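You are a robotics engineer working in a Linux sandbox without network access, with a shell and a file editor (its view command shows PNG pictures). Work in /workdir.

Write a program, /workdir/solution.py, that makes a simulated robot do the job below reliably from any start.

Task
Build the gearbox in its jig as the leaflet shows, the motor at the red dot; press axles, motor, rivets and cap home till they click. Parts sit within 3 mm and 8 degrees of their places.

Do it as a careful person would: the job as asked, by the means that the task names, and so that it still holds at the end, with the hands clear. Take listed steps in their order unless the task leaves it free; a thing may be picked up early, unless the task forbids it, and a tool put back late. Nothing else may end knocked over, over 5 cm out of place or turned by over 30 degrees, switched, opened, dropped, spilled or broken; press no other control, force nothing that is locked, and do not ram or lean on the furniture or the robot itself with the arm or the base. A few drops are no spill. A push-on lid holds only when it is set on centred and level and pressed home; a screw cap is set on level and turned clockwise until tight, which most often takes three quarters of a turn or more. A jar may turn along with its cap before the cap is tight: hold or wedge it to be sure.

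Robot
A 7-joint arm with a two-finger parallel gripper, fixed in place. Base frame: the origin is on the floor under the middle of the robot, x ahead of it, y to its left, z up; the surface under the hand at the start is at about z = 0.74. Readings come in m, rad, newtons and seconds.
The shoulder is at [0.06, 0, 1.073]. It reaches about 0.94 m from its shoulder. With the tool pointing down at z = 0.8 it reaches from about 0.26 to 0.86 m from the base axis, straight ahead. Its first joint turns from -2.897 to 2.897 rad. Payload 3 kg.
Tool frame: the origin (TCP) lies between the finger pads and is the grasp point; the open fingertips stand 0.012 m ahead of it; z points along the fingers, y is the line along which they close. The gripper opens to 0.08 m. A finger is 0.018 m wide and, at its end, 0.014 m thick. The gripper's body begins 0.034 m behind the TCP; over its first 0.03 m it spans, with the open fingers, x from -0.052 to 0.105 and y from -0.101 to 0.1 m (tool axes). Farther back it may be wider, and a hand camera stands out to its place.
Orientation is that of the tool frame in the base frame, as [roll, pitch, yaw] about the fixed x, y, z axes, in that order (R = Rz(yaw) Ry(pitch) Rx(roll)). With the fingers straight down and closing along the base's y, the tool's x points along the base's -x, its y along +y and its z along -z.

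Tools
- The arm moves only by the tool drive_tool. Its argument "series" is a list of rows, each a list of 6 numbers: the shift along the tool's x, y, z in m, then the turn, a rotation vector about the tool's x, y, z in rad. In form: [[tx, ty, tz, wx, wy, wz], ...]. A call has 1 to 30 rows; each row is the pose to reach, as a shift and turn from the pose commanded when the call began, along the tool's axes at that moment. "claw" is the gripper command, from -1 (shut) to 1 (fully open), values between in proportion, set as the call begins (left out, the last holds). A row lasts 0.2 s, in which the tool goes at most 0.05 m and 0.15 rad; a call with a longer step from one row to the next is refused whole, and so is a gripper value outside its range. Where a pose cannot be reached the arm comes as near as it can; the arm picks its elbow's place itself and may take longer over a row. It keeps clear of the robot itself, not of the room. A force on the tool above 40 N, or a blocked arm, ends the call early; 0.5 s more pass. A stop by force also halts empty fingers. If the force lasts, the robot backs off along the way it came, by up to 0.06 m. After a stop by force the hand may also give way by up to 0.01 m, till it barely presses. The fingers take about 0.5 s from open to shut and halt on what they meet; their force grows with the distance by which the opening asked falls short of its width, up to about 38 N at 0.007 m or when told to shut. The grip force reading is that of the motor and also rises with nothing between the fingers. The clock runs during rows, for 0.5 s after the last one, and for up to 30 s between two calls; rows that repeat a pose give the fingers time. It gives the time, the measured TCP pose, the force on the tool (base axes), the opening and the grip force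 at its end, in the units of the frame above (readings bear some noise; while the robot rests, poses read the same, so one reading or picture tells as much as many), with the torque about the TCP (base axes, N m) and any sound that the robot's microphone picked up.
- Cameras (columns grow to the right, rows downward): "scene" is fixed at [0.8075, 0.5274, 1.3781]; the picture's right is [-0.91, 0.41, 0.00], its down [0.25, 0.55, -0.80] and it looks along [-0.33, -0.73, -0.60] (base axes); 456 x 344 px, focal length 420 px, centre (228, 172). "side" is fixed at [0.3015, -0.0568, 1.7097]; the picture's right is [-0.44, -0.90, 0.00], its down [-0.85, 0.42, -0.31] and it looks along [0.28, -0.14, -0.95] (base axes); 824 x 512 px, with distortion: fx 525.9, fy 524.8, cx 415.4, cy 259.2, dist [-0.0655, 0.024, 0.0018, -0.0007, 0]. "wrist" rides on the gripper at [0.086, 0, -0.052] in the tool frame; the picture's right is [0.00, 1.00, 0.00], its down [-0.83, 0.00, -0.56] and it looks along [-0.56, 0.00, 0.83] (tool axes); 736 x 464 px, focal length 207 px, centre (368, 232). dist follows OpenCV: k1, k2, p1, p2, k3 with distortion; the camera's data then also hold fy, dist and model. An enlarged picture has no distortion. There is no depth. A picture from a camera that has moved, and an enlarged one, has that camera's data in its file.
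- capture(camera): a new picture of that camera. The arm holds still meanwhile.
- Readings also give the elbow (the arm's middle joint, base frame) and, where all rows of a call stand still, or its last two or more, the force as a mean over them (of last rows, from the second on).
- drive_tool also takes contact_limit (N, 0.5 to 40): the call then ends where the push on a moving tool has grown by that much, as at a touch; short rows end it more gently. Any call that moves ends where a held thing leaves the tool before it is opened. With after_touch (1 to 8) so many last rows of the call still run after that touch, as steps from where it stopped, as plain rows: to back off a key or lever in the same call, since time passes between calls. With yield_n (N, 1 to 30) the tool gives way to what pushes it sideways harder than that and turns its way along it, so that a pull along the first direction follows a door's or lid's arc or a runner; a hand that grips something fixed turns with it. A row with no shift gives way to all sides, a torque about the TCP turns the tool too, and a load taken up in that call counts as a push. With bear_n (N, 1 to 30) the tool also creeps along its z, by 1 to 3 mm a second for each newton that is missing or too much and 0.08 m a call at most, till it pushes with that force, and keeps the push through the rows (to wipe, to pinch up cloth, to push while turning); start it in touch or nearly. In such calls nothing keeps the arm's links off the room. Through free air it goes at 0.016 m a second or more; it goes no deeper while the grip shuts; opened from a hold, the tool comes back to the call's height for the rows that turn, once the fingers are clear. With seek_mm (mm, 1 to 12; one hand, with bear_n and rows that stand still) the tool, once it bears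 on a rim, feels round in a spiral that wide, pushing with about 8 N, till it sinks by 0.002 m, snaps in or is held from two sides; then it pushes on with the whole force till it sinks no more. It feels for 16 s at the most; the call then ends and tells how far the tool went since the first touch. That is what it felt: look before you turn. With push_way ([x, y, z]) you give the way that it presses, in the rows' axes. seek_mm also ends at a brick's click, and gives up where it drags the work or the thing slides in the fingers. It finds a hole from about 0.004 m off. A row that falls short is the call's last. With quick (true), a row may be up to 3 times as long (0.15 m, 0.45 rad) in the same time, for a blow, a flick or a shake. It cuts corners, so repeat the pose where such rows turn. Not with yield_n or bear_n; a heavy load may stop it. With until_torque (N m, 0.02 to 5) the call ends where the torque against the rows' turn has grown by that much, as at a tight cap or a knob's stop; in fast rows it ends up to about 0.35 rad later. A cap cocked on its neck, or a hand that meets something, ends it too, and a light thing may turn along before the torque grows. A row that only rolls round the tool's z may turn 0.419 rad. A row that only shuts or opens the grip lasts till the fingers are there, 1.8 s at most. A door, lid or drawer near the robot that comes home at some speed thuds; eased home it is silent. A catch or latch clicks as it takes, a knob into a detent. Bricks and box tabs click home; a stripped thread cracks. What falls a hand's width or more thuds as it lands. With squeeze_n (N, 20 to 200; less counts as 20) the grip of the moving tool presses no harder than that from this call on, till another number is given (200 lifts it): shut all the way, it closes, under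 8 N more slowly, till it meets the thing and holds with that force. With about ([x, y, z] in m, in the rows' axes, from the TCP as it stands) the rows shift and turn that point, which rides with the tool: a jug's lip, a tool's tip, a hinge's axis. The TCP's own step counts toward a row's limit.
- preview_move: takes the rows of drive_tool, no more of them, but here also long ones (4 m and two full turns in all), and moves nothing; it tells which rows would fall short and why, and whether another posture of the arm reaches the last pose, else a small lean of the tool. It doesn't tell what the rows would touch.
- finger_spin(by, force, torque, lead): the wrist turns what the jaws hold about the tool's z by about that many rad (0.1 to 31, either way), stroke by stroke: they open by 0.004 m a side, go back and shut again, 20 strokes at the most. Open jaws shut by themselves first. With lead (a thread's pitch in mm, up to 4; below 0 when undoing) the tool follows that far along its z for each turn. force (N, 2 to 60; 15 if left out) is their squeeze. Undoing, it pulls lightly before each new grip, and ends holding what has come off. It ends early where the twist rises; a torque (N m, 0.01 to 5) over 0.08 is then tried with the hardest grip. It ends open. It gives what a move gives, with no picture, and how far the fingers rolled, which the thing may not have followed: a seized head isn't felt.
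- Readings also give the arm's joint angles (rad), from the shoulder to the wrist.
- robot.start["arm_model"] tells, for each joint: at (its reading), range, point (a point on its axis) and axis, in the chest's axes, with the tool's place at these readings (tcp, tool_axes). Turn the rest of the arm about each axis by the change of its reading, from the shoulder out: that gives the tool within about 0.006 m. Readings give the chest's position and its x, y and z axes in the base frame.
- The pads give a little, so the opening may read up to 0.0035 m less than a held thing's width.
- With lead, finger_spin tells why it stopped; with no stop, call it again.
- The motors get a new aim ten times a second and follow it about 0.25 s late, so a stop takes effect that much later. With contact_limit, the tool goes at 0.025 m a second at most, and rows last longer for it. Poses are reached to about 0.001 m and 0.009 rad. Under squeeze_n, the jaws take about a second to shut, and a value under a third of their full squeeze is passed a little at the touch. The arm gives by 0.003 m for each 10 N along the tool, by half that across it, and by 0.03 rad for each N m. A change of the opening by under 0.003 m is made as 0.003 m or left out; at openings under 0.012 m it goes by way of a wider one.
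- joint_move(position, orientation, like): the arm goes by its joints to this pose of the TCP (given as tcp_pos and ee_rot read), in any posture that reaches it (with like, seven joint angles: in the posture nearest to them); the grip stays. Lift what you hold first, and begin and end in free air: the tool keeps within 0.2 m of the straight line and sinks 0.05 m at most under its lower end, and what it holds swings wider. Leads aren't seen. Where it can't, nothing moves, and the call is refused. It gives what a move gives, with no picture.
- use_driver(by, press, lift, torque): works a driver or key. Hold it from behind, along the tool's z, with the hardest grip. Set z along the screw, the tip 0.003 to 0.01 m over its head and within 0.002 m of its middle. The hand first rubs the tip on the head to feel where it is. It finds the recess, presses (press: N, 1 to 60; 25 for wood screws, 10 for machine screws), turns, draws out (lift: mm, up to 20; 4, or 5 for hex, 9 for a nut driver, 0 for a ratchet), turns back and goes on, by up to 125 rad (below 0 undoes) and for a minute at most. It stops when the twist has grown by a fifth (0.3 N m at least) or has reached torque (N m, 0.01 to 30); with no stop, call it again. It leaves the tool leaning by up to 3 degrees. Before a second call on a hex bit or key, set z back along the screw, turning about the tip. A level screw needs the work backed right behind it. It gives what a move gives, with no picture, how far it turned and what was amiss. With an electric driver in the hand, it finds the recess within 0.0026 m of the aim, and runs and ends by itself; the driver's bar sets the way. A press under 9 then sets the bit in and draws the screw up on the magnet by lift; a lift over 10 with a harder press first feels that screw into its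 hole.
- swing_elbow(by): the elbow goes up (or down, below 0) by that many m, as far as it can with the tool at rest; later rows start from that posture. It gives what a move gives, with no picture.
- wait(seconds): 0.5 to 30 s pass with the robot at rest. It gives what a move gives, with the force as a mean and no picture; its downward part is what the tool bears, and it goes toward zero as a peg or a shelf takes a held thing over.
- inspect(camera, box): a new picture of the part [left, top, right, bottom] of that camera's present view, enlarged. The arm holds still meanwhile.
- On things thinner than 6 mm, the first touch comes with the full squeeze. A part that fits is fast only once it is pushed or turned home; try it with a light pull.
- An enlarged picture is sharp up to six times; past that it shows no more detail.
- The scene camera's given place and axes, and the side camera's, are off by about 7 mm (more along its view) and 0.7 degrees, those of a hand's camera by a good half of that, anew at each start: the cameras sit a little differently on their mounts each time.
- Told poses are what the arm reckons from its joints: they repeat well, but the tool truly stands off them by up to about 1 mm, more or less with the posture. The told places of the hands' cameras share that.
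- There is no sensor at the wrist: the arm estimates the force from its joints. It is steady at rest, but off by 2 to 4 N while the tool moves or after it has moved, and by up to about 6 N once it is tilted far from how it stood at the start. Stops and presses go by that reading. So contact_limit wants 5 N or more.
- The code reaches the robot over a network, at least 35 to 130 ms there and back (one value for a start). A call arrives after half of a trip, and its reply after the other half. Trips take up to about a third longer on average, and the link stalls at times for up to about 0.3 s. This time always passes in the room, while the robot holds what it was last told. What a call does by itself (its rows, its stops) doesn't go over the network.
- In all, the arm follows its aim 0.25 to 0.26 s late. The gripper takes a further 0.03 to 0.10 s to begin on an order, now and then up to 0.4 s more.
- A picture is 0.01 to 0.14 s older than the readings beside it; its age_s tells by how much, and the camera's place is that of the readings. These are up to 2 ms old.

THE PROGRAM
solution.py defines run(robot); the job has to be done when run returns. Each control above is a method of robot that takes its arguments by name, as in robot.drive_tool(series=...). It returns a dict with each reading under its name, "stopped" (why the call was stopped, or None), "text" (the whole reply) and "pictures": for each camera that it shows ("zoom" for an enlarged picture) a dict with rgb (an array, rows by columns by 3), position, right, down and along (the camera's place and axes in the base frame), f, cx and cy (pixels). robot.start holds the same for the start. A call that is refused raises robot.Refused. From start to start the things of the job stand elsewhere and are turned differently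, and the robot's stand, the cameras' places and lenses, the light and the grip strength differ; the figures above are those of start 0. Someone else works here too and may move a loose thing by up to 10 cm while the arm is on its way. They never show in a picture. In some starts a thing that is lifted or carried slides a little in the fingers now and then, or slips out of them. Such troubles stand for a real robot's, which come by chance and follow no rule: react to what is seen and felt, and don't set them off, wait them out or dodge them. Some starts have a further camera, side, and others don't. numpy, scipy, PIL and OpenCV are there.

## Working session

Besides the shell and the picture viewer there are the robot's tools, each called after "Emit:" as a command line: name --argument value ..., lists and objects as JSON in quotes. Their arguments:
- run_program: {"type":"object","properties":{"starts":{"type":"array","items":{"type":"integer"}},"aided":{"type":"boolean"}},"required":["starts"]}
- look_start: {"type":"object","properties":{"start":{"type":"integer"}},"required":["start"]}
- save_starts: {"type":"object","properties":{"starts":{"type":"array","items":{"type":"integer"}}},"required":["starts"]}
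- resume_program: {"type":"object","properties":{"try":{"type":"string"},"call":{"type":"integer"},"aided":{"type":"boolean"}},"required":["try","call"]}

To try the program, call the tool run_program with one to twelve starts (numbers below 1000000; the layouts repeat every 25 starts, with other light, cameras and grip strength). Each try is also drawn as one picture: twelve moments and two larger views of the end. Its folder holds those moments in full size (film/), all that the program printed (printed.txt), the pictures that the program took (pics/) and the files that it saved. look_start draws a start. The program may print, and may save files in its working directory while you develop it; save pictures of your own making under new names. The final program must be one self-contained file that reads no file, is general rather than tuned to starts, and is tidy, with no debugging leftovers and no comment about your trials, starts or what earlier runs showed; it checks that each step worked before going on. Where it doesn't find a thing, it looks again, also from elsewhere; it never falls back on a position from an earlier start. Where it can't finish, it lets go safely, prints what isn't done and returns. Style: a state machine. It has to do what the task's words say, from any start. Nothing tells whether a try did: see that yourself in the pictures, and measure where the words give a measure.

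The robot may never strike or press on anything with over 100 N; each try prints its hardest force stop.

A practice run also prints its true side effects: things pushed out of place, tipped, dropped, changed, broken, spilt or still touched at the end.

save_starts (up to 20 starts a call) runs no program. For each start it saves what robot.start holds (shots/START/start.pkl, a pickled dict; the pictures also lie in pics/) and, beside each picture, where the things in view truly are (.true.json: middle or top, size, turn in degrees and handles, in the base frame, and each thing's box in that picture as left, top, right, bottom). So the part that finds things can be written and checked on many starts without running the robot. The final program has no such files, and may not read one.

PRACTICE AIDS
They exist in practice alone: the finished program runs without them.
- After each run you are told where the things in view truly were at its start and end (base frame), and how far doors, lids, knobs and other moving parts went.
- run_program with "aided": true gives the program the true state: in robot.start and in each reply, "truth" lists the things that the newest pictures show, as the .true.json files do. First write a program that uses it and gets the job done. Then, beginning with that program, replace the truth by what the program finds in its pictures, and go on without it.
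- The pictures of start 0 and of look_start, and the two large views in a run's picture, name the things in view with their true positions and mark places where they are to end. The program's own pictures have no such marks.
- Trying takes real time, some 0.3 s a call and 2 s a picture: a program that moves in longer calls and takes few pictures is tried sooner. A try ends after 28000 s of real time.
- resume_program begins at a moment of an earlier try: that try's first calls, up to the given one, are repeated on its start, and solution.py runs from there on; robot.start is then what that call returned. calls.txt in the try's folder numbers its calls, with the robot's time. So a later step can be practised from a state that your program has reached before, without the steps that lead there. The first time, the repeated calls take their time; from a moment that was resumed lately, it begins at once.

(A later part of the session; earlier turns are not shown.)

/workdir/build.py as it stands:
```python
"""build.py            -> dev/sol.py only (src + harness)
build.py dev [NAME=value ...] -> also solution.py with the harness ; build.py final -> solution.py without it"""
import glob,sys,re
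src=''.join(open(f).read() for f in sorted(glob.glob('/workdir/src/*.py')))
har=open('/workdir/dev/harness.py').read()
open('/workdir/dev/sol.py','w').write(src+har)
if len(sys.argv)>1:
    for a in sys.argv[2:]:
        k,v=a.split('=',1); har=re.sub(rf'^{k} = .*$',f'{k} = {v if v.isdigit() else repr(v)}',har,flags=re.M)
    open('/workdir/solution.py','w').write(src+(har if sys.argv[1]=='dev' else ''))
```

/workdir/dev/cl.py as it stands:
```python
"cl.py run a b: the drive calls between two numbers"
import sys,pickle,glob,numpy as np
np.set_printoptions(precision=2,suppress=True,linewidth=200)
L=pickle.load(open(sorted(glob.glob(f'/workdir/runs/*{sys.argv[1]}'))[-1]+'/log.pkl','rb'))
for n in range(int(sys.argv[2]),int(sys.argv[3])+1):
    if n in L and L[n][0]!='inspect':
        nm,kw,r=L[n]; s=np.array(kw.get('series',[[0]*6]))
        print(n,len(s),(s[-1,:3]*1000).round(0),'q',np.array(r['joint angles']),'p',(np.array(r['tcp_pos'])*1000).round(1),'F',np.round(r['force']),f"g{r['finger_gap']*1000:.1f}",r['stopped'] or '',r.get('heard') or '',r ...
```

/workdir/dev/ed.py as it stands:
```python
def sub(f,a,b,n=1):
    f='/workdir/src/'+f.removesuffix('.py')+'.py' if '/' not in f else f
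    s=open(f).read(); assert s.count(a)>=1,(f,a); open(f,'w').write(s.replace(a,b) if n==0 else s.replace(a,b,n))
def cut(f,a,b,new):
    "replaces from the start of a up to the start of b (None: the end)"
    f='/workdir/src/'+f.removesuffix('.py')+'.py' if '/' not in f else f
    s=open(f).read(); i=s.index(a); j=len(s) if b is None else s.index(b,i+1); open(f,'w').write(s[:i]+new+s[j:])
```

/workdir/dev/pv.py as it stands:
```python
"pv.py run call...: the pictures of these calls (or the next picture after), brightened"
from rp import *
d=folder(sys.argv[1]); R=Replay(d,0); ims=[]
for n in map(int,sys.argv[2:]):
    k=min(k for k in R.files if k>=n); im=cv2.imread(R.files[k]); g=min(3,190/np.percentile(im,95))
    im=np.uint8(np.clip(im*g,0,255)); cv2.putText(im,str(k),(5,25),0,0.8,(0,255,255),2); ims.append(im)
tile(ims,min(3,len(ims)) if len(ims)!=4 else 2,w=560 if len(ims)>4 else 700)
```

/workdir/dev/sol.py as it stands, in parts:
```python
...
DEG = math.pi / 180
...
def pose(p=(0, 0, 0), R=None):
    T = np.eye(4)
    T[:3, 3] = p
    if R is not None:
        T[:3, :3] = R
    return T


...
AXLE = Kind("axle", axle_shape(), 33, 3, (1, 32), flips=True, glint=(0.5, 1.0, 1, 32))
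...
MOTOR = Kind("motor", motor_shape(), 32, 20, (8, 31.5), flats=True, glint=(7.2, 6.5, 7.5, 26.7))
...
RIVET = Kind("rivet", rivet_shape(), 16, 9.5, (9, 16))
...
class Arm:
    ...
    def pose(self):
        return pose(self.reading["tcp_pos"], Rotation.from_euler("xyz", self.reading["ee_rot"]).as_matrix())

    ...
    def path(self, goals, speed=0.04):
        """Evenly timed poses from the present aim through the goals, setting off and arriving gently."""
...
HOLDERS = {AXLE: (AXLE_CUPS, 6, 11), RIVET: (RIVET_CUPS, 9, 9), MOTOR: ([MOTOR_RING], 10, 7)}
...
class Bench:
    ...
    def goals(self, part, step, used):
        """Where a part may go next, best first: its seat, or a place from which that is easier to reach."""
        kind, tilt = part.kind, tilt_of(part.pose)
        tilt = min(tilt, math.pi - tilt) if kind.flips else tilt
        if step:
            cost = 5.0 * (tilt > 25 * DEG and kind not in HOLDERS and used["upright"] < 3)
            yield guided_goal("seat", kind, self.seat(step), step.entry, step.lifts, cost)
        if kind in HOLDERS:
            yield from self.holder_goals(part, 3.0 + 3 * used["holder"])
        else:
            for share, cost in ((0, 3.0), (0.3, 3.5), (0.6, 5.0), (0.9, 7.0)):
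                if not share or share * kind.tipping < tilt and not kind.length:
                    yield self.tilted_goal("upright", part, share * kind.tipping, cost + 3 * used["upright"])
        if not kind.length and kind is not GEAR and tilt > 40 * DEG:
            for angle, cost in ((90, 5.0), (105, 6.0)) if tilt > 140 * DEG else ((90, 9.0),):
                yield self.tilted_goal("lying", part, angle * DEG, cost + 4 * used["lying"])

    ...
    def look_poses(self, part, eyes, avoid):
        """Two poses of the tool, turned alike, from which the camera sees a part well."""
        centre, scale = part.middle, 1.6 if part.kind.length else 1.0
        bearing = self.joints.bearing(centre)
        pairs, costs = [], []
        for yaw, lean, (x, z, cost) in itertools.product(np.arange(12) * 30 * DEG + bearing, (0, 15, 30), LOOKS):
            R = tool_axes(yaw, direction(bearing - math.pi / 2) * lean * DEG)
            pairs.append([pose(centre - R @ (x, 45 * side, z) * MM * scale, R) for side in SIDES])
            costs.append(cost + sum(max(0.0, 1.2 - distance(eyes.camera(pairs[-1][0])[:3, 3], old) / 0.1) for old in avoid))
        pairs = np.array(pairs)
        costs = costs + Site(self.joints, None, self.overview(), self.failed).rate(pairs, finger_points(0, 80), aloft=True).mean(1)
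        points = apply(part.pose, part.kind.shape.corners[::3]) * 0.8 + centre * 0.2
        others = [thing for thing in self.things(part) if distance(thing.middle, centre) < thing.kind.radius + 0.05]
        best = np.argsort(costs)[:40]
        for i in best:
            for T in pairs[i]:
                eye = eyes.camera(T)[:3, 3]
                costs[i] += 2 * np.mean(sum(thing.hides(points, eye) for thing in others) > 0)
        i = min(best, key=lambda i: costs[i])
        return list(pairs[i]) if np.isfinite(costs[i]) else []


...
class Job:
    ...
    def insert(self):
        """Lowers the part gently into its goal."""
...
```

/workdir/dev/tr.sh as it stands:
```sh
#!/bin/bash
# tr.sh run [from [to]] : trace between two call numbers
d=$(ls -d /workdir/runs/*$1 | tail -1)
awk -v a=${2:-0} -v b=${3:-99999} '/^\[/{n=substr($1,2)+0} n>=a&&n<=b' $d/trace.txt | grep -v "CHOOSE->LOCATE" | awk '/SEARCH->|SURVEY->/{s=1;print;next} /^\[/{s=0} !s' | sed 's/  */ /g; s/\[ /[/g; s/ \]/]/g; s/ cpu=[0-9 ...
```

```bash
cd /workdir && python dev/an.py 032_start19 | cut -c1-1500; grep -E "^\[[0-9]+\] (LOCATE|PLAN|PICK)" runs/032_start19/trace.txt | sed 's/  */ /g; s/q3=.*//' | cut -c1-170 | head -70; grep -E "^\[[0-9]+\] SEARCH" runs/032_start19/trace.txt | grep -oE "^\[[0-9]+\]|axle\[[^]]*\][.0-9]*" | tr '\n' ' '
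```

```text
== 032_start19 SEARCH100 
118 axle: L118(.53 t92) noplan L122(.70 t90) seat3.9,48/42 C(0.2 1.1 0.2) home0.0,0/0 P17 * L156(.50 t93) noplan L160(.75 t93) seat4.4,38/49 x A182(h.56 d7.8 r32 g.80) A186(h.46 d4.9 r28 g.75) A189(h.61 d8.1 r16 g.78) A192(h.75 d1.5 r0 g.77) C( 0.8 -0.4 0.2)>LOCATE L200(.40 t180)>SEARCH SEARCH204 L222(.35 t90)>CHOOSE L227(.64 t94) noplan L231(.65 t99) seat4.2,30/51 A249(h.57 d0.4 r3 g.82) C(0.1 0.1 0.9)>LOCATE L257(.53 t21) seat0.9,4/17 A268(h.58 d1.9 r4 g.86) x x P32 C(0.0 1.4 0.4) home0.0,0/0 P16 * L317(.64 t90) noplan L321(.54 t71) noplan L325(.50 t73) noplan L329(.45 t92) noplan L333(.52 t93) noplan L337(.53 t81) noplan L341(.52 t89) noplan L345(.46 t90) noplan L349( t89)>SEARCH SEARCH349 L367(.43 t92) noplan L371(.41 t92)>CHOOSE L375(.70 t91) noplan L379(.69 t87) noplan L383(.74 t90) noplan L387(.67 t90) noplan L391( t90)>CHOOSE L391(.17 t90)>CHOOSE L395(.35 t0)>SEARCH SEARCH399 L417(.49 t90)>CHOOSE L421(.64 t94) noplan L426(.67 t90) noplan L430(.66 t90) noplan L434(.62 t89) noplan L438( t89)>CHOOSE L438( t90)>FINISH
[118] LOCATE->PLAN axle b=[-256.56 -85.32 13.29] t92 
[122] PLAN->CHOOSE axle b=[-256.56 -85.32 13.29] t92 
[122] LOCATE->PLAN axle b=[-110.75 -203.45 1.58] t90 
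[126] PLAN->PICK axle b=[-110.75 -203.45 1.58] t90 goal=seat cost=3.9 w=3.0 rough=False tilt 48->42 lift=33.0 mid=[-0.31 0. 20.51] 
[126] PICK->CARRY axle b=[-110.75 -203.45 1.58] t90 gap=1.4 
[143] PLAN->PICK axle b=[-305.23 -99.93 30.03] t0 seat[0.26 1.18 0.26] goal=home cost=0.0 w=3.0 rough=False tilt 0->0 lift=0.0 mid=[ 0. -0. 17.5] 
[143] PICK->INSERT axle b=[-305.23 -99.93 30.03] t0 seat[0.26 1.18 0.26] gap=1.8 
[156] LOCATE->PLAN axle b=[-256.7 -85.5 12.46] t93 
[160] PLAN->CHOOSE axle b=[-256.7 -85.5 12.46] t93 
[160] LOCATE->PLAN axle b=[-11.65 3.28 7.46] t93 
[164] PLAN->PICK axle b=[-11.65 3.28 7.46] t93 goal=seat cost=4.4 w=3.0 rough=False tilt 38->49 lift=33.0 mid=[ 3.04 0. 20.54] 
[164] PICK->CARRY axle b=[-11.65 3.28 7.46] t93 gap=1.4 
[200] LOCATE->SEARCH axle b=[-282.07 -100.66 28.4 ] t180 seat[ 0.87 -0.45 0.26] 
[222] LOCATE->CHOOSE axle b=[-282.93 -128. 2.76] t90 
[227] LOCATE->PLAN axle b=[-276.63 -89.43 12.06] t94 
[231] PLAN->CHOOSE axle b=[-276.63 -89.43 12.06] t94 
[231] LOCATE->PLAN axle b=[ 35.2 -272.36 11.44] t99 
[238] PLAN->PICK axle b=[ 35.2 -272.36 11.44] t99 goal=seat cost=4.2 w=3.0 rough=False tilt 30->51 lift=33.0 mid=[-2.76 -0. 20.61] 
[238] PICK->CARRY axle b=[ 35.2 -272.36 11.44] t99 gap=1.4 
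[257] LOCATE->PLAN axle b=[-281.63 -96.8 27.9 ] t21 seat[ 3.38 -0.95 21.36] 
[261] PLAN->PICK axle b=[-281.63 -96.8 27.9 ] t21 seat[ 3.38 -0.95 21.36] goal=seat cost=0.9 w=3.0 rough=False tilt 4->17 lift=0.0 mid=[3.89 0. 8.69] 
[261] PICK->CARRY axle b=[-281.63 -96.8 27.9 ] t21 seat[ 3.38 -0.95 21.36] gap=2.2 
[304] PLAN->PICK axle b=[-281.38 -100.09 30.3 ] t0 seat[0.08 1.45 0.42] goal=home cost=0.0 w=3.0 rough=False tilt 0->0 lift=0.0 mid=[ 0. 0. 15.5] 
[304] PICK->INSERT axle b=[-281.38 -100.09 30.3 ] t0 seat[0.08 1.45 0.42] gap=2.2 
[317] LOCATE->PLAN axle b=[-257.1 -85.62 12.96] t90 
[321] PLAN->LOCATE axle b=[-276.63 -89.43 12.06] t94 
[321] LOCATE->PLAN axle b=[-276.44 -85.75 8.54] t71 
[325] PLAN->CHOOSE axle b=[-276.44 -85.75 8.54] t71 
[325] LOCATE->PLAN axle b=[-256.47 -83.79 9.33] t73 
[329] PLAN->LOCATE axle b=[-276.44 -85.75 8.54] t71 
[329] LOCATE->PLAN axle b=[-276.08 -87.54 12.59] t92 
[333] PLAN->CHOOSE axle b=[-276.08 -87.54 12.59] t92 
[333] LOCATE->PLAN axle b=[-257.13 -86.17 13.06] t93 
[337] PLAN->LOCATE axle b=[-276.08 -87.54 12.59] t92 
[337] LOCATE->PLAN axle b=[-275.32 -87. 13.03] t81 
[341] PLAN->CHOOSE axle b=[-275.32 -87. 13.03] t81 
[341] LOCATE->PLAN axle b=[-257.14 -85.99 11.83] t89 
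[345] PLAN->LOCATE axle b=[-275.32 -87. 13.03] t81 
[345] LOCATE->PLAN axle b=[-276.12 -87.43 12.4 ] t90 
[349] PLAN->CHOOSE axle b=[-276.12 -87.43 12.4 ] t90 
[349] LOCATE->SEARCH axle b=[-257.14 -85.99 11.83] t89 
[367] LOCATE->PLAN axle b=[-315.59 -75.13 14.02] t92 
[371] PLAN->CHOOSE axle b=[-315.59 -75.13 14.02] t92 
[371] LOCATE->CHOOSE axle b=[-315.59 -75.13 14.02] t92 
[375] LOCATE->PLAN axle b=[-256.26 -85.13 12.59] t91 
[379] PLAN->CHOOSE axle b=[-256.26 -85.13 12.59] t91 
[379] LOCATE->PLAN axle b=[-256.54 -84.92 12.23] t87 
[383] PLAN->CHOOSE axle b=[-256.54 -84.92 12.23] t87 
[383] LOCATE->PLAN axle b=[-256.98 -85.7 13.5 ] t90 
[387] PLAN->CHOOSE axle b=[-256.98 -85.7 13.5 ] t90 
[387] LOCATE->PLAN axle b=[-256.43 -85.49 12.27] t90 
[391] PLAN->CHOOSE axle b=[-256.43 -85.49 12.27] t90 
[391] LOCATE->CHOOSE axle b=[-256.43 -85.49 12.27] t90 
[391] LOCATE->CHOOSE axle b=[-294.31 -128.27 4.5 ] t90 
[395] LOCATE->SEARCH axle b=[-217.88 -116.47 54.45] t0 
[417] LOCATE->CHOOSE axle b=[-425.22 -182.35 6.82] t90 
[421] LOCATE->PLAN axle b=[-257.33 -85.01 12.85] t94 
[426] PLAN->CHOOSE axle b=[-257.33 -85.01 12.85] t94 
[426] LOCATE->PLAN axle b=[-256.94 -85.04 12.88] t90 
[430] PLAN->CHOOSE axle b=[-256.94 -85.04 12.88] t90 
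[430] LOCATE->PLAN axle b=[-256.98 -85.03 13.06] t90 
[434] PLAN->CHOOSE axle b=[-256.98 -85.03 13.06] t90 
[434] LOCATE->PLAN axle b=[-256.96 -84.98 13.33] t89 
[438] PLAN->CHOOSE axle b=[-256.96 -84.98 13.33] t89 
[438] LOCATE->CHOOSE axle b=[-256.96 -84.98 13.33] t89 
[438] LOCATE->FINISH axle b=[ 118.93 -269.81 -0.14] t90 
[100] axle[  35 -273   14].81 axle[-11   3   8].81 axle[-111 -204    2].71 axle[-258  -85   14].54 [204] axle[  35 -273   14].81 axle[-257  -85   12] axle[-283 -128    3].49 [349] axle[-276  -87   12] axle[-311  -73    6].47 [399] axle[-276  -87   12] axle[-425 -182    7].23 
```

```bash
cd /workdir && python - <<'E'
import sys; sys.path.insert(0,'/workdir/dev')
from ed import *
sub('i_bench','''            cost = 5.0 * (tilt > 25 * DEG and kind not in HOLDERS and used["upright"] < 3)
''','''            cost = 5.0 * (tilt > 25 * DEG and kind not in (RIVET, MOTOR) and used["upright"] + used["holder"] < 3)
''')
sub('i_bench','''            costs.append(cost + sum(''','''            cost += 2 * abs(R[:, 1] @ part.pose[:3, 2]) * (part.kind is AXLE)
            costs.append(cost + sum(''')
E
python build.py dev
```

```text
(no output)
```

Emit:
run_program --starts '[22,23,24,7,15,18]'

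```text
start 22: the program ran to its end; ended at 1155 s after 667 calls; force stops 1, the hardest at 40 N; side effects: none; picture: runs/033_start22/film.png
truly, at the start (base frame, m): grey gear case middle [0.375, 0.321, 0.757], turned 47.0 degrees; white gear middle [0.68, 0.497, 0.758], turned -50.0 degrees; white gear middle [0.712, 0.459, 0.758], turned -50.0 degrees; white gear middle [0.745, 0.421, 0.758], turned -50.0 degrees; orange output gear middle [0.777, 0.383, 0.77], turned -50.0 degrees; long red sleeve middle [0.501, 0.359, 0.748], turned -118.0 degrees; middle yellow sleeve middle [0.595, 0.535, 0.746], turned -10.0 degrees; short blue sleeve middle [0.462, 0.271, 0.744], turned -6.0 degrees; blue top plate middle [0.647, 0.164, 0.75], turned -77.0 degrees; black feed roller middle [0.761, 0.326, 0.752], turned 143.0 degrees; small motor middle [0.543, 0.508, 0.748], turned 130.0 degrees; black push rivet middle [0.527, 0.56, 0.745], turned -98.0 degrees; black push rivet middle [0.461, 0.201, 0.745], turned -34.0 degrees; black push rivet middle [0.553, 0.584, 0.745], turned 32.0 degrees; black push rivet middle [0.624, 0.505, 0.745], turned 138.0 degrees; green shaft cap middle [0.741, 0.237, 0.75], turned 66.0 degrees
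truly, at the end (base frame, m): grey gear case middle [0.44, 0.507, 0.765], turned -45.0 degrees; white gear middle [0.419, 0.529, 0.762], turned -52.0 degrees; white gear middle [0.436, 0.512, 0.766], turned 8.0 degrees; white gear middle [0.453, 0.495, 0.77], turned 8.0 degrees; orange output gear middle [0.471, 0.477, 0.787], turned -33.0 degrees; long red sleeve middle [0.419, 0.528, 0.773], turned -42.0 degrees; middle yellow sleeve middle [0.436, 0.512, 0.775], turned 19.0 degrees; short blue sleeve middle [0.453, 0.495, 0.777], turned -58.0 degrees; blue top plate middle [0.441, 0.507, 0.783], turned -45.0 degrees; black feed roller middle [0.471, 0.477, 0.791], turned 159.0 degrees; steel axle middle [0.453, 0.495, 0.769], turned 139.0 degrees; small motor middle [0.403, 0.545, 0.772], turned -44.0 degrees; black push rivet middle [0.412, 0.565, 0.784], turned -70.0 degrees; black push rivet middle [0.498, 0.48, 0.784], turned -10.0 degrees; black push rivet middle [0.383, 0.535, 0.784], turned -168.0 degrees; black push rivet middle [0.469, 0.45, 0.784], turned 39.0 degrees
The gearbox is built.
built 20 cpu 196 {'SEARCH': 1, 'LOCATE': 31, 'PICK': 33, 'PRESS': 10}

start 23: the program ran to its end; ended at 1687 s after 845 calls; force stops 0; side effects: none; picture: runs/033_start23/film.png
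truly, at the start (base frame, m): grey gear case middle [0.514, 0.0, 0.757], turned 141.0 degrees; white gear middle [0.775, -0.002, 0.758], turned -90.0 degrees; white gear middle [0.775, -0.052, 0.758], turned -90.0 degrees; white gear middle [0.775, -0.102, 0.758], turned -90.0 degrees; orange output gear middle [0.785, -0.229, 0.762], turned -134.0 degrees; long red sleeve middle [0.675, 0.096, 0.745], turned -90.0 degrees; middle yellow sleeve middle [0.549, -0.313, 0.746], turned -128.0 degrees; short blue sleeve middle [0.757, -0.317, 0.744], turned 7.0 degrees; blue top plate middle [0.53, -0.169, 0.75], turned -97.0 degrees; black feed roller middle [0.709, 0.158, 0.746], turned -106.0 degrees; small motor middle [0.693, -0.023, 0.754], turned -125.0 degrees; black push rivet middle [0.704, -0.305, 0.745], turned 53.0 degrees; black push rivet middle [0.637, -0.091, 0.751], turned 39.0 degrees; black push rivet middle [0.7, -0.108, 0.751], turned 18.0 degrees; black push rivet middle [0.791, -0.156, 0.754], turned -7.0 degrees; green shaft cap middle [0.861, -0.306, 0.744], turned 9.0 degrees
truly, at the end (base frame, m): grey gear case middle [0.62, 0.148, 0.765], turned -90.0 degrees; white gear middle [0.62, 0.178, 0.762], turned -46.0 degrees; white gear middle [0.62, 0.154, 0.766], turned -45.0 degrees; white gear middle [0.62, 0.13, 0.77], turned -34.0 degrees; orange output gear middle [0.62, 0.106, 0.786], turned -104.0 degrees; long red sleeve middle [0.62, 0.178, 0.773], turned -150.0 degrees; middle yellow sleeve middle [0.62, 0.154, 0.775], turned -5.0 degrees; short blue sleeve middle [0.62, 0.129, 0.777], turned 52.0 degrees; blue top plate middle [0.621, 0.147, 0.783], turned -90.0 degrees; black feed roller middle [0.62, 0.106, 0.791], turned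 74.0 degrees; small motor middle [0.62, 0.201, 0.772], turned -95.0 degrees; black push rivet middle [0.641, 0.087, 0.784], turned -42.0 degrees; black push rivet middle [0.599, 0.208, 0.784], turned -165.0 degrees; black push rivet middle [0.641, 0.208, 0.784], turned 0.0 degrees; black push rivet middle [0.599, 0.087, 0.784], turned 45.0 degrees; green shaft cap middle [0.861, -0.306, 0.744], turned 9.0 degrees
Not built in: cap
built 19 cpu 529 {'SEARCH': 7, 'LOCATE': 44, 'PICK': 29, 'PRESS': 9}

start 24: the program ran to its end; ended at 1180 s after 693 calls; force stops 0; side effects: wj roller on the floor; picture: runs/033_start24/film.png
truly, at the start (base frame, m): grey gear case middle [0.491, -0.192, 0.757], turned -133.0 degrees; white gear middle [0.775, -0.202, 0.758], turned -90.0 degrees; white gear middle [0.775, -0.252, 0.758], turned -90.0 degrees; white gear middle [0.775, -0.302, 0.758], turned -90.0 degrees; orange output gear middle [0.775, -0.352, 0.77], turned -90.0 degrees; long red sleeve middle [0.384, -0.201, 0.748], turned 177.0 degrees; middle yellow sleeve middle [0.725, -0.403, 0.752], turned 155.0 degrees; short blue sleeve middle [0.385, -0.374, 0.744], turned 40.0 degrees; blue top plate middle [0.584, -0.405, 0.75], turned -91.0 degrees; black feed roller middle [0.801, -0.487, 0.75], turned -124.0 degrees; small motor middle [0.726, -0.106, 0.748], turned 29.0 degrees; black push rivet middle [0.721, -0.367, 0.751], turned 78.0 degrees; black push rivet middle [0.713, -0.501, 0.745], turned 61.0 degrees; black push rivet middle [0.623, -0.535, 0.745], turned 143.0 degrees; black push rivet middle [0.428, -0.294, 0.745], turned -18.0 degrees; green shaft cap middle [0.793, -0.138, 0.744], turned 64.0 degrees
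truly, at the end (base frame, m): grey gear case middle [0.62, -0.053, 0.765], turned -90.0 degrees; white gear middle [0.621, -0.023, 0.762], turned -120.0 degrees; white gear middle [0.62, -0.047, 0.766], turned -121.0 degrees; white gear middle [0.621, -0.071, 0.77], turned -103.0 degrees; orange output gear middle [0.621, -0.095, 0.786], turned -72.0 degrees; long red sleeve middle [0.621, -0.023, 0.773], turned 158.0 degrees; middle yellow sleeve middle [0.62, -0.047, 0.775], turned -130.0 degrees; short blue sleeve middle [0.62, -0.071, 0.777], turned 43.0 degrees; blue top plate middle [0.62, -0.053, 0.783], turned -90.0 degrees; black feed roller middle [0.203, 0.308, 0.006], turned 156.0 degrees; small motor middle [0.62, 0.0, 0.772], turned -90.0 degrees; black push rivet middle [0.641, 0.008, 0.784], turned 30.0 degrees; black push rivet middle [0.599, -0.113, 0.784], turned -15.0 degrees; black push rivet middle [0.641, -0.113, 0.784], turned 16.0 degrees; black push rivet middle [0.599, 0.008, 0.784], turned 150.0 degrees; green shaft cap middle [0.793, -0.138, 0.744], turned 64.0 degrees
Not built in: roller, cap
built 18 cpu 209 {'SEARCH': 7, 'LOCATE': 28, 'PICK': 30, 'PRESS': 9}

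start 7: the program ran to its end; ended at 1041 s after 596 calls; force stops 0; side effects: none; picture: runs/033_start7/film.png
truly, at the start (base frame, m): grey gear case middle [0.469, -0.097, 0.757], turned 69.0 degrees; white gear middle [0.775, -0.102, 0.758], turned -90.0 degrees; white gear middle [0.775, -0.152, 0.758], turned -90.0 degrees; white gear middle [0.775, -0.202, 0.758], turned -90.0 degrees; orange output gear middle [0.802, -0.285, 0.762], turned -93.0 degrees; long red sleeve middle [0.813, -0.362, 0.748], turned -111.0 degrees; middle yellow sleeve middle [0.694, -0.43, 0.746], turned -94.0 degrees; short blue sleeve middle [0.817, -0.418, 0.744], turned -6.0 degrees; blue top plate middle [0.496, -0.329, 0.75], turned -62.0 degrees; black feed roller middle [0.584, -0.177, 0.746], turned -95.0 degrees; small motor middle [0.752, -0.018, 0.748], turned 136.0 degrees; black push rivet middle [0.603, -0.276, 0.745], turned -89.0 degrees; black push rivet middle [0.441, -0.202, 0.745], turned 78.0 degrees; black push rivet middle [0.658, -0.343, 0.751], turned -138.0 degrees; black push rivet middle [0.694, 0.011, 0.745], turned -127.0 degrees; green shaft cap middle [0.526, 0.068, 0.744], turned -58.0 degrees
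truly, at the end (base frame, m): grey gear case middle [0.62, 0.047, 0.765], turned -90.0 degrees; white gear middle [0.62, 0.077, 0.762], turned -29.0 degrees; white gear middle [0.62, 0.053, 0.766], turned -29.0 degrees; white gear middle [0.62, 0.029, 0.77], turned -29.0 degrees; orange output gear middle [0.62, 0.005, 0.786], turned -77.0 degrees; long red sleeve middle [0.62, 0.077, 0.773], turned -36.0 degrees; middle yellow sleeve middle [0.62, 0.053, 0.775], turned 42.0 degrees; short blue sleeve middle [0.62, 0.029, 0.777], turned 16.0 degrees; blue top plate middle [0.62, 0.047, 0.783], turned -90.0 degrees; black feed roller middle [0.621, 0.005, 0.791], turned -79.0 degrees; steel axle middle [0.62, 0.029, 0.769], turned -30.0 degrees; small motor middle [0.62, 0.1, 0.772], turned 87.0 degrees; black push rivet middle [0.641, -0.013, 0.784], turned -76.0 degrees; black push rivet middle [0.599, -0.013, 0.784], turned -123.0 degrees; black push rivet middle [0.641, 0.108, 0.784], turned 30.0 degrees; black push rivet middle [0.599, 0.108, 0.784], turned -164.0 degrees
The gearbox is built.
built 20 cpu 175 {'SEARCH': 0, 'LOCATE': 26, 'PICK': 30, 'PRESS': 10}

start 15: the program ran to its end; ended at 1232 s after 724 calls; force stops 0; side effects: none; picture: runs/033_start15/film.png
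truly, at the start (base frame, m): grey gear case middle [0.49, 0.358, 0.757], turned -167.0 degrees; white gear middle [0.656, 0.582, 0.758], turned -45.0 degrees; white gear middle [0.691, 0.546, 0.758], turned -45.0 degrees; white gear middle [0.727, 0.511, 0.758], turned -45.0 degrees; orange output gear middle [0.82, 0.416, 0.762], turned 11.0 degrees; long red sleeve middle [0.577, 0.406, 0.748], turned -52.0 degrees; middle yellow sleeve middle [0.745, 0.419, 0.752], turned 108.0 degrees; short blue sleeve middle [0.421, 0.451, 0.744], turned -61.0 degrees; blue top plate middle [0.638, 0.267, 0.75], turned -49.0 degrees; black feed roller middle [0.694, 0.305, 0.746], turned -39.0 degrees; small motor middle [0.569, 0.549, 0.751], turned 135.0 degrees; black push rivet middle [0.663, 0.238, 0.754], turned 26.0 degrees; black push rivet middle [0.789, 0.247, 0.745], turned -82.0 degrees; black push rivet middle [0.666, 0.119, 0.745], turned 48.0 degrees; black push rivet middle [0.678, 0.472, 0.751], turned -83.0 degrees; green shaft cap middle [0.622, 0.385, 0.744], turned 73.0 degrees
truly, at the end (base frame, m): grey gear case middle [0.44, 0.578, 0.765], turned -45.0 degrees; white gear middle [0.419, 0.6, 0.762], turned -31.0 degrees; white gear middle [0.436, 0.582, 0.766], turned -8.0 degrees; white gear middle [0.638, 0.415, 0.744], turned 27.0 degrees; orange output gear middle [0.47, 0.549, 0.786], turned 42.0 degrees; long red sleeve middle [0.419, 0.6, 0.773], turned 30.0 degrees; middle yellow sleeve middle [0.436, 0.583, 0.775], turned -173.0 degrees; short blue sleeve middle [0.453, 0.566, 0.77], turned -133.0 degrees; blue top plate middle [0.44, 0.578, 0.783], turned -45.0 degrees; black feed roller middle [0.47, 0.548, 0.791], turned -25.0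 degrees; steel axle middle [0.453, 0.565, 0.769], turned 0.0 degrees; small motor middle [0.403, 0.616, 0.772], turned -44.0 degrees; black push rivet middle [0.412, 0.636, 0.784], turned 89.0 degrees; black push rivet middle [0.468, 0.521, 0.784], turned 90.0 degrees; black push rivet middle [0.498, 0.55, 0.784], turned -61.0 degrees; black push rivet middle [0.383, 0.606, 0.784], turned -165.0 degrees
The gearbox is built.
built 20 cpu 239 {'SEARCH': 2, 'LOCATE': 34, 'PICK': 36, 'PRESS': 12}

start 18: the program ran to its end; ended at 1245 s after 679 calls; force stops 0; side effects: none; picture: runs/033_start18/film.png
truly, at the start (base frame, m): grey gear case middle [0.44, 0.435, 0.757], turned 127.0 degrees; white gear middle [0.62, 0.617, 0.758], turned -45.0 degrees; white gear middle [0.656, 0.582, 0.758], turned -45.0 degrees; white gear middle [0.691, 0.546, 0.758], turned -45.0 degrees; orange output gear middle [0.716, 0.469, 0.762], turned 103.0 degrees; long red sleeve middle [0.535, 0.451, 0.748], turned -59.0 degrees; middle yellow sleeve middle [0.528, 0.229, 0.746], turned 134.0 degrees; short blue sleeve middle [0.586, 0.397, 0.744], turned -10.0 degrees; blue top plate middle [0.637, 0.269, 0.75], turned -44.0 degrees; black feed roller middle [0.49, 0.655, 0.746], turned 42.0 degrees; small motor middle [0.436, 0.585, 0.756], turned -113.0 degrees; black push rivet middle [0.514, 0.476, 0.745], turned 90.0 degrees; black push rivet middle [0.664, 0.425, 0.751], turned 126.0 degrees; black push rivet middle [0.683, 0.359, 0.751], turned -33.0 degrees; black push rivet middle [0.536, 0.596, 0.745], turned 34.0 degrees; green shaft cap middle [0.854, 0.36, 0.744], turned 91.0 degrees
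truly, at the end (base frame, m): grey gear case middle [0.405, 0.613, 0.765], turned -45.0 degrees; white gear middle [0.384, 0.635, 0.762], turned -29.0 degrees; white gear middle [0.401, 0.618, 0.766], turned 1.0 degrees; white gear middle [0.418, 0.601, 0.77], turned 0.0 degrees; orange output gear middle [0.435, 0.584, 0.787], turned 136.0 degrees; long red sleeve middle [0.384, 0.635, 0.773], turned 61.0 degrees; middle yellow sleeve middle [0.401, 0.618, 0.775], turned -160.0 degrees; short blue sleeve middle [0.418, 0.601, 0.777], turned -57.0 degrees; blue top plate middle [0.405, 0.614, 0.783], turned -45.0 degrees; black feed roller middle [0.436, 0.584, 0.791], turned -137.0 degrees; steel axle middle [0.418, 0.601, 0.769], turned 1.0 degrees; small motor middle [0.367, 0.651, 0.772], turned -45.0 degrees; black push rivet middle [0.377, 0.671, 0.784], turned -32.0 degrees; black push rivet middle [0.433, 0.556, 0.784], turned -89.0 degrees; black push rivet middle [0.463, 0.586, 0.784], turned 1.0 degrees; black push rivet middle [0.347, 0.641, 0.784], turned -150.0 degrees
The gearbox is built.
built 20 cpu 231 {'SEARCH': 1, 'LOCATE': 31, 'PICK': 33, 'PRESS': 11}
```

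```bash
cd /workdir; python dev/an.py 033 | cut -c1-420
```

```text
== 033_start15 
26 case: L26(.76 t0) seat0.1,0/0 
45 axle: L45(.64 t0) seat0.0,0/0 P14 * L67(.63 t0) seat0.0,0/0 P15 * L92(.61 t0) seat0.0,0/0 P15 * L114(.57 t0) seat0.0,0/0 P17 * 
136 white gear: L136(.72 t0) seat1.6,16/16 L155(.74 t0) seat1.7,16/16 L174(.72 t0) seat2.0,20/20 POP189 
193 axle: L193(.50 t0) home0.2,0/0 P32 C(0.0 0.2 0.1) home0.2,0/0 P33 C( 1.4 -2.0 0.1)>LOCATE L232(.53 t0)>CHOOSE 
236 output gear: L236(.78 t0) seat1.3,30/30 
255 motor: L255(.74 t77) lying10.4,8/18 L269(.75 t90) holder6.0,48/42 A280(h.59 d1.2 r1 g.73) L286(.59 t0) seat0.7,0/0 C(0.1 1.0 0.9) home0.9,0/0 P16 * 
318 red sleeve: L318(.93 t0) seat0.1,0/0 A329(h.94 d1.5 r1 g.78) 
337 yellow sleeve: L337(.81 t0) seat0.2,8/8 A348(h.95 d1.3 r1 g.72) 
356 blue sleeve: L356(.93 t0) seat0.3,0/0 C(0.1 0.3 2.6)>LOCATE L375(.79 t0)>CHOOSE 
379 plate: L379(.84 t0) seat0.3,0/0 
398 rivet: L398(.70 t90) lying9.3,0/0 L412(.80 t90) lying13.9,0/0 L426(.81 t90) seat7.2,52/38 C(0.0 1.4 0.6 ) home0.3,0/0 P16 * L458(.06 t90)>SEARCH SEARCH462 L480(.84 t88) lying10.7,2/0 L494(.80 t90) holder9.9,30/60 L512(.74 t0) seat0.3,0/0 P15 * L534(.77 t89) aside11.9,8/8 L548(.78 t90) lying9.8,0/0 CARRY558>SEARCH SEARCH560 L578(.83 t90) seat6.0,42/48 C(0.2 1.5 1.2) home0.3,0/0 P16 * L610(.77 t90) lying11.5,16/16 
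682 roller: L682(.88 t0) seat0.0,0/0 
701 cap: L701(.91 t0) seat0.2,0/0 P16 *
== 033_start18 
34 motor: L34(.51 t91) lying9.6,4/3 
48 case: L48(.74 t0) seat0.3,4/4 
68 axle: L68(.61 t0) seat0.0,0/0 P14 * L90(.63 t0) seat0.0,0/0 P15 * L112(.57 t0) seat0.0,0/0 P12 * L134(.58 t0) seat0.0,0/0 P16 * 
156 white gear: L156(.68 t0) seat1.7,16/16 L175(.67 t0) seat1.7,16/16 L194(.66 t0) seat1.8,16/16 
213 output gear: L213(.80 t0) seat0.1,8/8 
232 motor: L232(.71 t91) holder6.1,48/43 L249(.57 t0) seat0.7,0/0 C(0.1 1.0 0.1) home0.9,0/0 P13 * 
281 red sleeve: L281(.91 t0) seat0.1,0/0 
300 yellow sleeve: L300(.88 t0) seat0.1,0/0 
319 blue sleeve: L319(.92 t0) seat0.3,0/0 A330(h.89 d2.1 r0 g.70) 
338 cap: L338(.87 t0) rake8.0,48/13 L361(.83 t180) lying9.8,42/33 
377 plate: L377(.85 t0) seat0.3,4/4 
397 rivet: L397(.78 t90) lying11.2,4/4 L411(.79 t90) holder8.6,48/42 L428(.75 t0) seat0.3,0/0 A442(h.82 d1.2 r2 g.72) P15 * L453(.77 t90) holder7.9,50/40 L471(.75 t0) seat0.3,0/0 A482(h.39 d2.0 r2 g.66) P33 C( 0.4 -0.3 0.0)>LOCATE L499(.82 t0) seat0.3,0/0 P12 * L521(.72 t90) lying10.5,4/4 L535(.79 t90) seat5.3,48/42 C(0.0 1.3 0.4) home0.3,0/0 P15 * L567(0.14 t90)>SEARCH SEARCH571 L589(.84 t90) seat5.6,50/40 C(0.1 1.3
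621 roller: L621(.87 t0) seat0.2,0/0 
642 cap: L642(.89 t87) upright6.4,25/45 L656(.92 t0) seat0.2,0/0 A667(h.87 d1.5 r1 g.69) P15 *
== 033_start22 
30 case: L30(.72 t0) seat0.1,0/0 
49 axle: L49(.63 t0) seat0.0,0/0 P15 * L71(.60 t0) seat0.0,0/0 P17 * L93(.61 t0) seat0.0,0/0 CARRY103>SEARCH SEARCH105 L123(.62 t89) holder7.5,30/59 L147(.58 t0) seat0.0,0/0 P17 * L172(.59 t0) seat0.0,0/0 A183(h.90 d1.1 r0 g.72) P16 * 
197 white gear: L197(.79 t0) seat0.9,0/0 L216(.78 t0) seat0.9,4/4 A227(h.83 d0.5 r5 g.71) L238(.79 t0) seat1.2,4/4 
257 output gear: L257(.80 t0) seat0.1,8/8 
276 motor: L276(.72 t90) lying11.0,0/0 L291(.75 t90) holder6.1,48/42 A302(h.68 d1.1 r2 g.76) L308(.61 t0) seat0.8,0/0 C(0.1 0.8 0.2) home0.9,0/0 P15 * 
340 red sleeve: L340(.92 t0) seat0.1,0/0 A351(h.95 d1.1 r0 g.80) 
359 yellow sleeve: L359(.86 t0) seat0.1,0/0 A370(h.88 d1.2 r0 g.72) 
378 blue sleeve: L378(.91 t0) seat0.2,0/0 A389(h.92 d1.9 r0 g.69) 
397 rivet: L397(.80 t90) aside12.2,12/12 
411 plate: L411(.86 t0) seat0.2,0/0 
430 rivet: L430(.81 t90) lying9.9,0/0 L444(.79 t90) holder8.0,50/40 L461(.75 t0) seat0.3,0/0 P17 * L483(.78 t90) lying10.2,4/4 L497(.81 t90) holder9.9,30/60 L515(.77 t0) seat0.3,0/0 P15 * L538(.81 t90) lying11.5,0/0 L552(.82 t90) holder9.5,30/60 L570(.76 t0) seat0.3,0/0 P15 * L594(.77 t90) seat5.6,50/40 C(0.0 1.3 0.2) home0.3,0/0 P14 * 
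626 roller: L626(.80 t0) seat0.0,0/0 
645 cap: L645(.85 t0) seat0.2,0/0 P10 *
== 033_start23 
34 case: L34(.72 t0) seat0.1,0/0 
53 axle: L53(.65 t0) seat0.0,0/0 P17 * L75(.53 t0) seat0.0,0/0 P18 * L100(.60 t0) seat0.0,0/0 P18 * L122(.63 t0) seat0.0,0/0 P21 * 
147 white gear: L147(.82 t0) seat0.6,0/0 L166(.77 t0) seat0.6,0/0 L185(.78 t0) seat0.6,0/0 
204 output gear: L204(.79 t0) seat0.0,0/0 
223 motor: L223(.74 t88) holder9.3,45/43 L240(.60 t0) seat0.7,0/0 C(0.3 1.0 4.0) home0.9,0/0 P18 * 
272 red sleeve: L272(.85 t90) upright7.2,30/50 L287(.92 t0) seat0.1,0/0 
306 yellow sleeve: L306(.88 t0) seat0.1,4/4 A318(h.93 d1.1 r1 g.65) 
326 blue sleeve: L326(.91 t0) seat0.4,4/4 
345 cap: L345(.80 t0) noplan L349(.82 t0) noplan L353(.80 t0) noplan 
357 plate: L357(.85 t0) seat0.3,4/4 
376 rivet: L376(.81 t90) holder9.0,48/42 L393(.74 t0) seat0.3,0/0 A404(h.79 d1.2 r2 g.67) P19 * L415(.75 t90) seat6.0,48/42 C(0.0 1.4 0.4) home0.3,0/0 P14 * L449(.69 t180) lying10.9,30/45 L464(.73 t90) holder9.7,30/60 L482(.73 t0) seat0.3,0/0 P18 * L504(.79 t90) lying11.0,25/25 L519(.78 t90) lying13.5,0/0 L533(.77 t90) seat5.5,50/40 x x x x x x x x x x C(0.2 1.4 0.4) home0.3,0/0 P18 * 
664 roller: L664(.87 t0) seat0.2,0/0 
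685 cap: L685(.74 t0) noplan L689(.77 t0) noplan L693(.80 t0) noplan L697(.80 t0) noplan L701( t0)>SEARCH SEARCH701 SEARCH719 L737(.73 t0) noplan L741(.79 t0) noplan L745(.80 t0) noplan L749(.77 t0) noplan L753( t0)>SEARCH SEARCH753 SEARCH774 SEARCH792 L810(.82 t0) noplan L814(.79 t0) noplan L818(.82 t0) noplan L822(.73 t0) noplan L826( t0)>SEARCH SEARCH826 SEARCH844
== 033_start24 
26 case: L26(.70 t0) seat0.2,0/0 
45 axle: L45(.64 t0) seat0.0,0/0 P16 * L70(.61 t0) seat0.0,0/0 A81(h.78 d1.2 r1 g.78) P18 * L95(.64 t0) seat0.0,0/0 P16 * L120(.62 t0) seat0.0,0/0 P15 * 
145 white gear: L145(.81 t0) seat0.6,0/0 L164(.80 t0) seat0.6,0/0 L183(.82 t0) seat0.6,0/0 
202 output gear: L202(.82 t0) seat0.0,4/4 
221 motor: L221(.74 t90) holder6.9,30/60 L238(.62 t0) seat0.8,0/0 C(0.1 0.8 0.1) home0.9,0/0 P18 * 
271 red sleeve: L271(.93 t0) seat0.1,0/0 
290 yellow sleeve: L290(.81 t0) seat0.0,0/0 
309 blue sleeve: L309(.92 t0) seat0.2,0/0 
328 roller: L328(.84 t25) aside15.3,42/42 
344 rivet: L344(.81 t90) aside17.9,16/16 
358 plate: L358(.87 t0) seat0.2,0/0 
377 rivet: L377(.79 t90) lying9.2,0/0 L391(.78 t90) holder7.9,50/40 L408(.71 t0) seat0.3,0/0 P17 * L431(.62 t90) seat7.5,48/42 C(0.0 1.3 0.1) home0.3,0/0 P17 * L467(.82 t90) lying9.4,0/0 L481(.82 t90) seat5.4,50/40 C(0.0 1.3 0.2 ) home0.3,0/0 P18 * L513(.86 t90) aside11.9,8/8 L527(.81 t90) seat5.4,50/40 C(0.0 1.4 0.3) home0.3,0/0 P16 * 
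561 roller: L561(.88 t0) seat0.0,0/0 CARRY571>SEARCH THUD571 SEARCH573 SEARCH591 SEARCH609 SEARCH627 SEARCH645 SEARCH663 L684(.22 t0)>CHOOSE L688(.03 t0)>SEARCH SEARCH692
== 033_start7 
26 case: L26(.72 t0) seat0.2,0/0 
45 axle: L45(.65 t0) seat0.0,0/0 P16 * L70(.65 t0) seat0.0,0/0 P18 * L92(.60 t0) seat0.0,0/0 P16 * L117(.66 t0) seat0.0,0/0 P18 * 
139 white gear: L139(.79 t0) seat0.6,0/0 L158(.80 t0) seat0.6,0/0 L177(.78 t0) seat0.6,0/0 
196 output gear: L196(.80 t0) seat0.0,4/4 
215 motor: L215(.72 t91) lying9.9,0/1 L229(.71 t89) seat5.3,30/59 C(0.2 1.1 1.9) home0.9,0/0 P18 * 
261 red sleeve: L261(.86 t0) seat0.9,16/16 A273(h.96 d1.6 r0 g.69) 
281 yellow sleeve: L281(.88 t0) seat0.3,12/12 
300 blue sleeve: L300(.90 t0) rake10.2,25/3 L326(.88 t0) seat0.7,8/8 
352 rivet: L352(.66 t90) lying12.5,0/0 
366 plate: L366(.82 t0) seat0.1,0/0 
385 rivet: L385(.79 t90) lying10.7,8/8 L400(.81 t90) lying13.3,0/0 L415(.79 t90) holder10.6,50/40 L432(.74 t0) seat0.3,0/0 P18 * L458(.81 t90) seat7.5,48/42 C(0.0 1.3 0.3) home0.3,0/0 P17 * L491(.80 t90) seat5.6,48/42 C(0.2 1.5 0.2) home0.3,0/0 P16 * L523(.79 t89) seat5.9,48/41 C(0.0 1.4 0.2) home0.3,0/0 P16 * 
555 roller: L555(.85 t0) seat0.0,0/0 
574 cap: L574(.90 t0) seat0.2,0/0 P9 *
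```

```bash
cd /workdir && W=200 dev/tr.sh 033_start15 174 235 | head -70; python dev/cl.py 033_start15 184 192 | cut -c1-170; cd dev; python pv.py 033_start15 187 192 195 197 233 376
```

```text
[174] LOCATE->PLAN white gear b=[-25.32 54.15 18.7] t0 t=311
 identify white gear score=0.72 d=[-0.93 -1.07 0.29] tilt=0
[178] PLAN->PICK white gear b=[-25.32 54.15 18.7] t0 goal=seat cost=2.0 w=10.5 rough=False tilt 20->20 lift=12.0 mid=[7.21 0. 12.71] t=311
[178] PICK->CARRY white gear b=[-25.32 54.15 18.7] t0 gap=9.7 t=333
 fit white gear met=0.94 d=[-0.05 -0.04 -0.02] r=[-0.05 -0.07 -0.06]
[184] CARRY->ALIGN white gear b=[-25.32 54.15 18.7] t0 t=336
[185] ALIGN->INSERT white gear b=[-257.63 -99.27 59.63] t0 seat[1.15 29.65 0.38] t=339
 register met=0.72 d=[0.06 -0.56 -0.35] r=-0.17
 hand 0.79 0.68 0.53 0.51 0.48 0.37 0.45 0.79 d=[-0.2 0.1 -0.41] r=[-1.22 -1.9 0.45]
[188] INSERT->RELEASE white gear b=[-257.63 -99.27 59.63] t0 seat[1.15 29.65 0.38] t=341
[189] RELEASE->CHECK white gear b=[-257.48 -100.28 41.71] t0 seat[0.28 11.73 0.24] t=344
 #190 ['claw=-0.6375'] pop p=[453.6 569.6 796.1] F=[-1. -1. 0.] 
[191] CHECK->CHOOSE white gear b=[-257.2 -100.34 29.98] t0 seat[0. 0. 0.] t=344
 register met=0.72 d=[0.17 -0.34 -0.39] r=-0.04
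 fit white gear met=0.95 d=[-0.27 0.06 0.13] r=[-0.02 -0.01 -0.11]
 fit white gear met=0.95 d=[-0.27 0.04 -2.34] r=[-0.01 -0.06 -0.11]
 fit white gear met=0.38 d=[-0.23 0.04 -0.85] r=[-1.49 1.65 0.02]
 fit white gear met=0.34 d=[-0.26 0.07 -0.88] r=[-2.31 1.1 -0.07]
 fit white gear met=0.32 d=[-0.14 0.02 -0.36] r=[-0.31 0.66 0.06]
 fit white gear met=0.30 d=[-0.11 -0.01 -0.73] r=[0.08 1.04 0.06]
[193] LOCATE->PLAN axle b=[-257.3 -100.36 28.74] t0 seat[0.1 0.01 0.] t=352
 register met=0.64 d=[0.11 -0.14 -0.02] r=-0.09
 identify axle score=0.50 d=[-0.09 0.05 0.01] tilt=0
[197] PLAN->PICK axle b=[-257.3 -100.36 28.74] t0 seat[0.1 0.01 0.] goal=home cost=0.2 w=3.0 rough=False tilt 0->0 lift=0.0 mid=[-0. 0. 19.5] t=352
[197] PICK->INSERT axle b=[-257.3 -100.36 28.74] t0 seat[0.1 0.01 0.] gap=1.6 t=363
 fit axle met=0.82 d=[-0.09 1.64 0.2] r=[-0.03 0.07 -0.]
[202] INSERT->PRESS axle b=[-257.3 -100.36 28.74] t0 seat[0.1 0.01 0.] t=364
[203] PRESS->RELEASE axle b=[-257.3 -100.36 28.74] t0 seat[0.1 0.01 0.] t=373
 #204 [] p=[452.8 566.7 787.3] F=[-2. -0. 10.] 
 #205 [] p=[452.9 566.9 787.2] F=[-4. -1. 16.] 
 #206 [] p=[453. 567.5 787.2] F=[-2. -0. 19.] 
 #207 [] p=[452.7 567.8 785.6] F=[-3. -1. 23.] 
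 #208 [] p=[452.7 567.8 785.5] F=[-4. -1. 30.] 
 #209 [] p=[452.8 567.9 785.5] F=[-4. -2. 32.] 
[210] RELEASE->CHECK axle b=[-259.25 -98.94 27.54] t0 seat[2.48 -1.2 0.18] t=375
[212] CHECK->PLAN axle b=[-257.23 -100.36 28.96] t0 seat[0.04 0.23 0.14] t=375
 register met=0.74 d=[0.41 -0.1 -0.12] r=-0.14
 fit axle met=0.88 d=[-0.04 0. 0.23] r=[0.14 -0.02 -0.]
[214] PLAN->PICK axle b=[-257.23 -100.36 28.96] t0 seat[0.04 0.23 0.14] goal=home cost=0.2 w=3.0 rough=False tilt 0->0 lift=0.0 mid=[0. -0. 19.5] t=375
[214] PICK->INSERT axle b=[-257.23 -100.36 28.96] t0 seat[0.04 0.23 0.14] gap=1.6 t=385
 fit axle met=0.79 d=[-0.18 1.17 0.1] r=[-0.03 0.06 0.]
[219] INSERT->PRESS axle b=[-257.23 -100.36 28.96] t0 seat[0.04 0.23 0.14] t=386
[220] PRESS->RELEASE axle b=[-257.23 -100.36 28.96] t0 seat[0.04 0.23 0.14] t=396
 #221 [] p=[452.7 566.9 788.2] F=[-3. -2. 9.] 
 #222 [] p=[452.7 567. 788.1] F=[-3. -2. 15.] 
 #223 [] p=[452.8 567.3 788.] F=[-4. -2. 22.] 
 #224 [] p=[452.5 567. 785.9] F=[-1. 0. 23.] 
 #225 [] p=[452.7 567.2 785.8] F=[-2. -2. 30.] 
 #226 [] p=[452.8 567.3 785.8] F=[-2. -2. 32.] 
 #227 [] p=[452.8 567.3 785.8] F=[-2. -1. 33.] 
[228] RELEASE->CHECK axle b=[-258.43 -99.67 26.66] t0 seat[1.4 -2.07 0.17] t=399
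[230] CHECK->LOCATE axle b=[-258.43 -99.67 26.66] t0 seat[1.4 -2.07 0.17] t=399
 register met=0.69 d=[0.33 -0.26 -0.03] r=-0.24
 fit axle met=0.31 d=[0.07 -0. -0.05] r=[0.06 0.3 -0.]
[232] LOCATE->CHOOSE axle b=[-257.2 -100.34 28.73] t0 seat[0. 0. 0.] t=404
 register met=0.87 d=[0.42 -0.24 0.11] r=-0.15
 identify axle score=0.53 d=[0.35 -1.3 2.17] tilt=0
184 6 [-12.  -0. -33.] q [ 0.6   1.18  0.1   0.98 -0.21  0.64  0.25] p [728.2 512.1 807.7] F [-3. -1.  0.] g9.7   
185 12 [195. 186. -78.] q [ 0.56  0.76  0.39  1.86 -0.36  0.27 -0.17] p [454.4 569.4 813.9] F [-1. -4.  2.] g9.7   
188 5 [2. 1. 7.] q [ 0.62  0.76  0.34  1.84 -0.39  0.29 -0.13] p [453.4 569.6 806.8] F [-1. -1.  0.] g9.7   
189 9 [ 3.  0. 10.] q [ 0.62  0.78  0.32  1.83 -0.39  0.27 -0.13] p [453.5 569.6 795.8] F [ 1. -2.  3.] g9.7   
190 1 [0. 0. 0.] q [ 0.61  0.79  0.34  1.83 -0.39  0.27 -0.14] p [453.6 569.6 796.1] F [-1. -1.  0.] g14.7  pop 
191 6 [ -8.  -1. -24.] q [ 0.59  0.73  0.36  1.85 -0.37  0.31 -0.14] p [453.5 569.7 821.2] F [-1. -2. -1.] g14.7   
```

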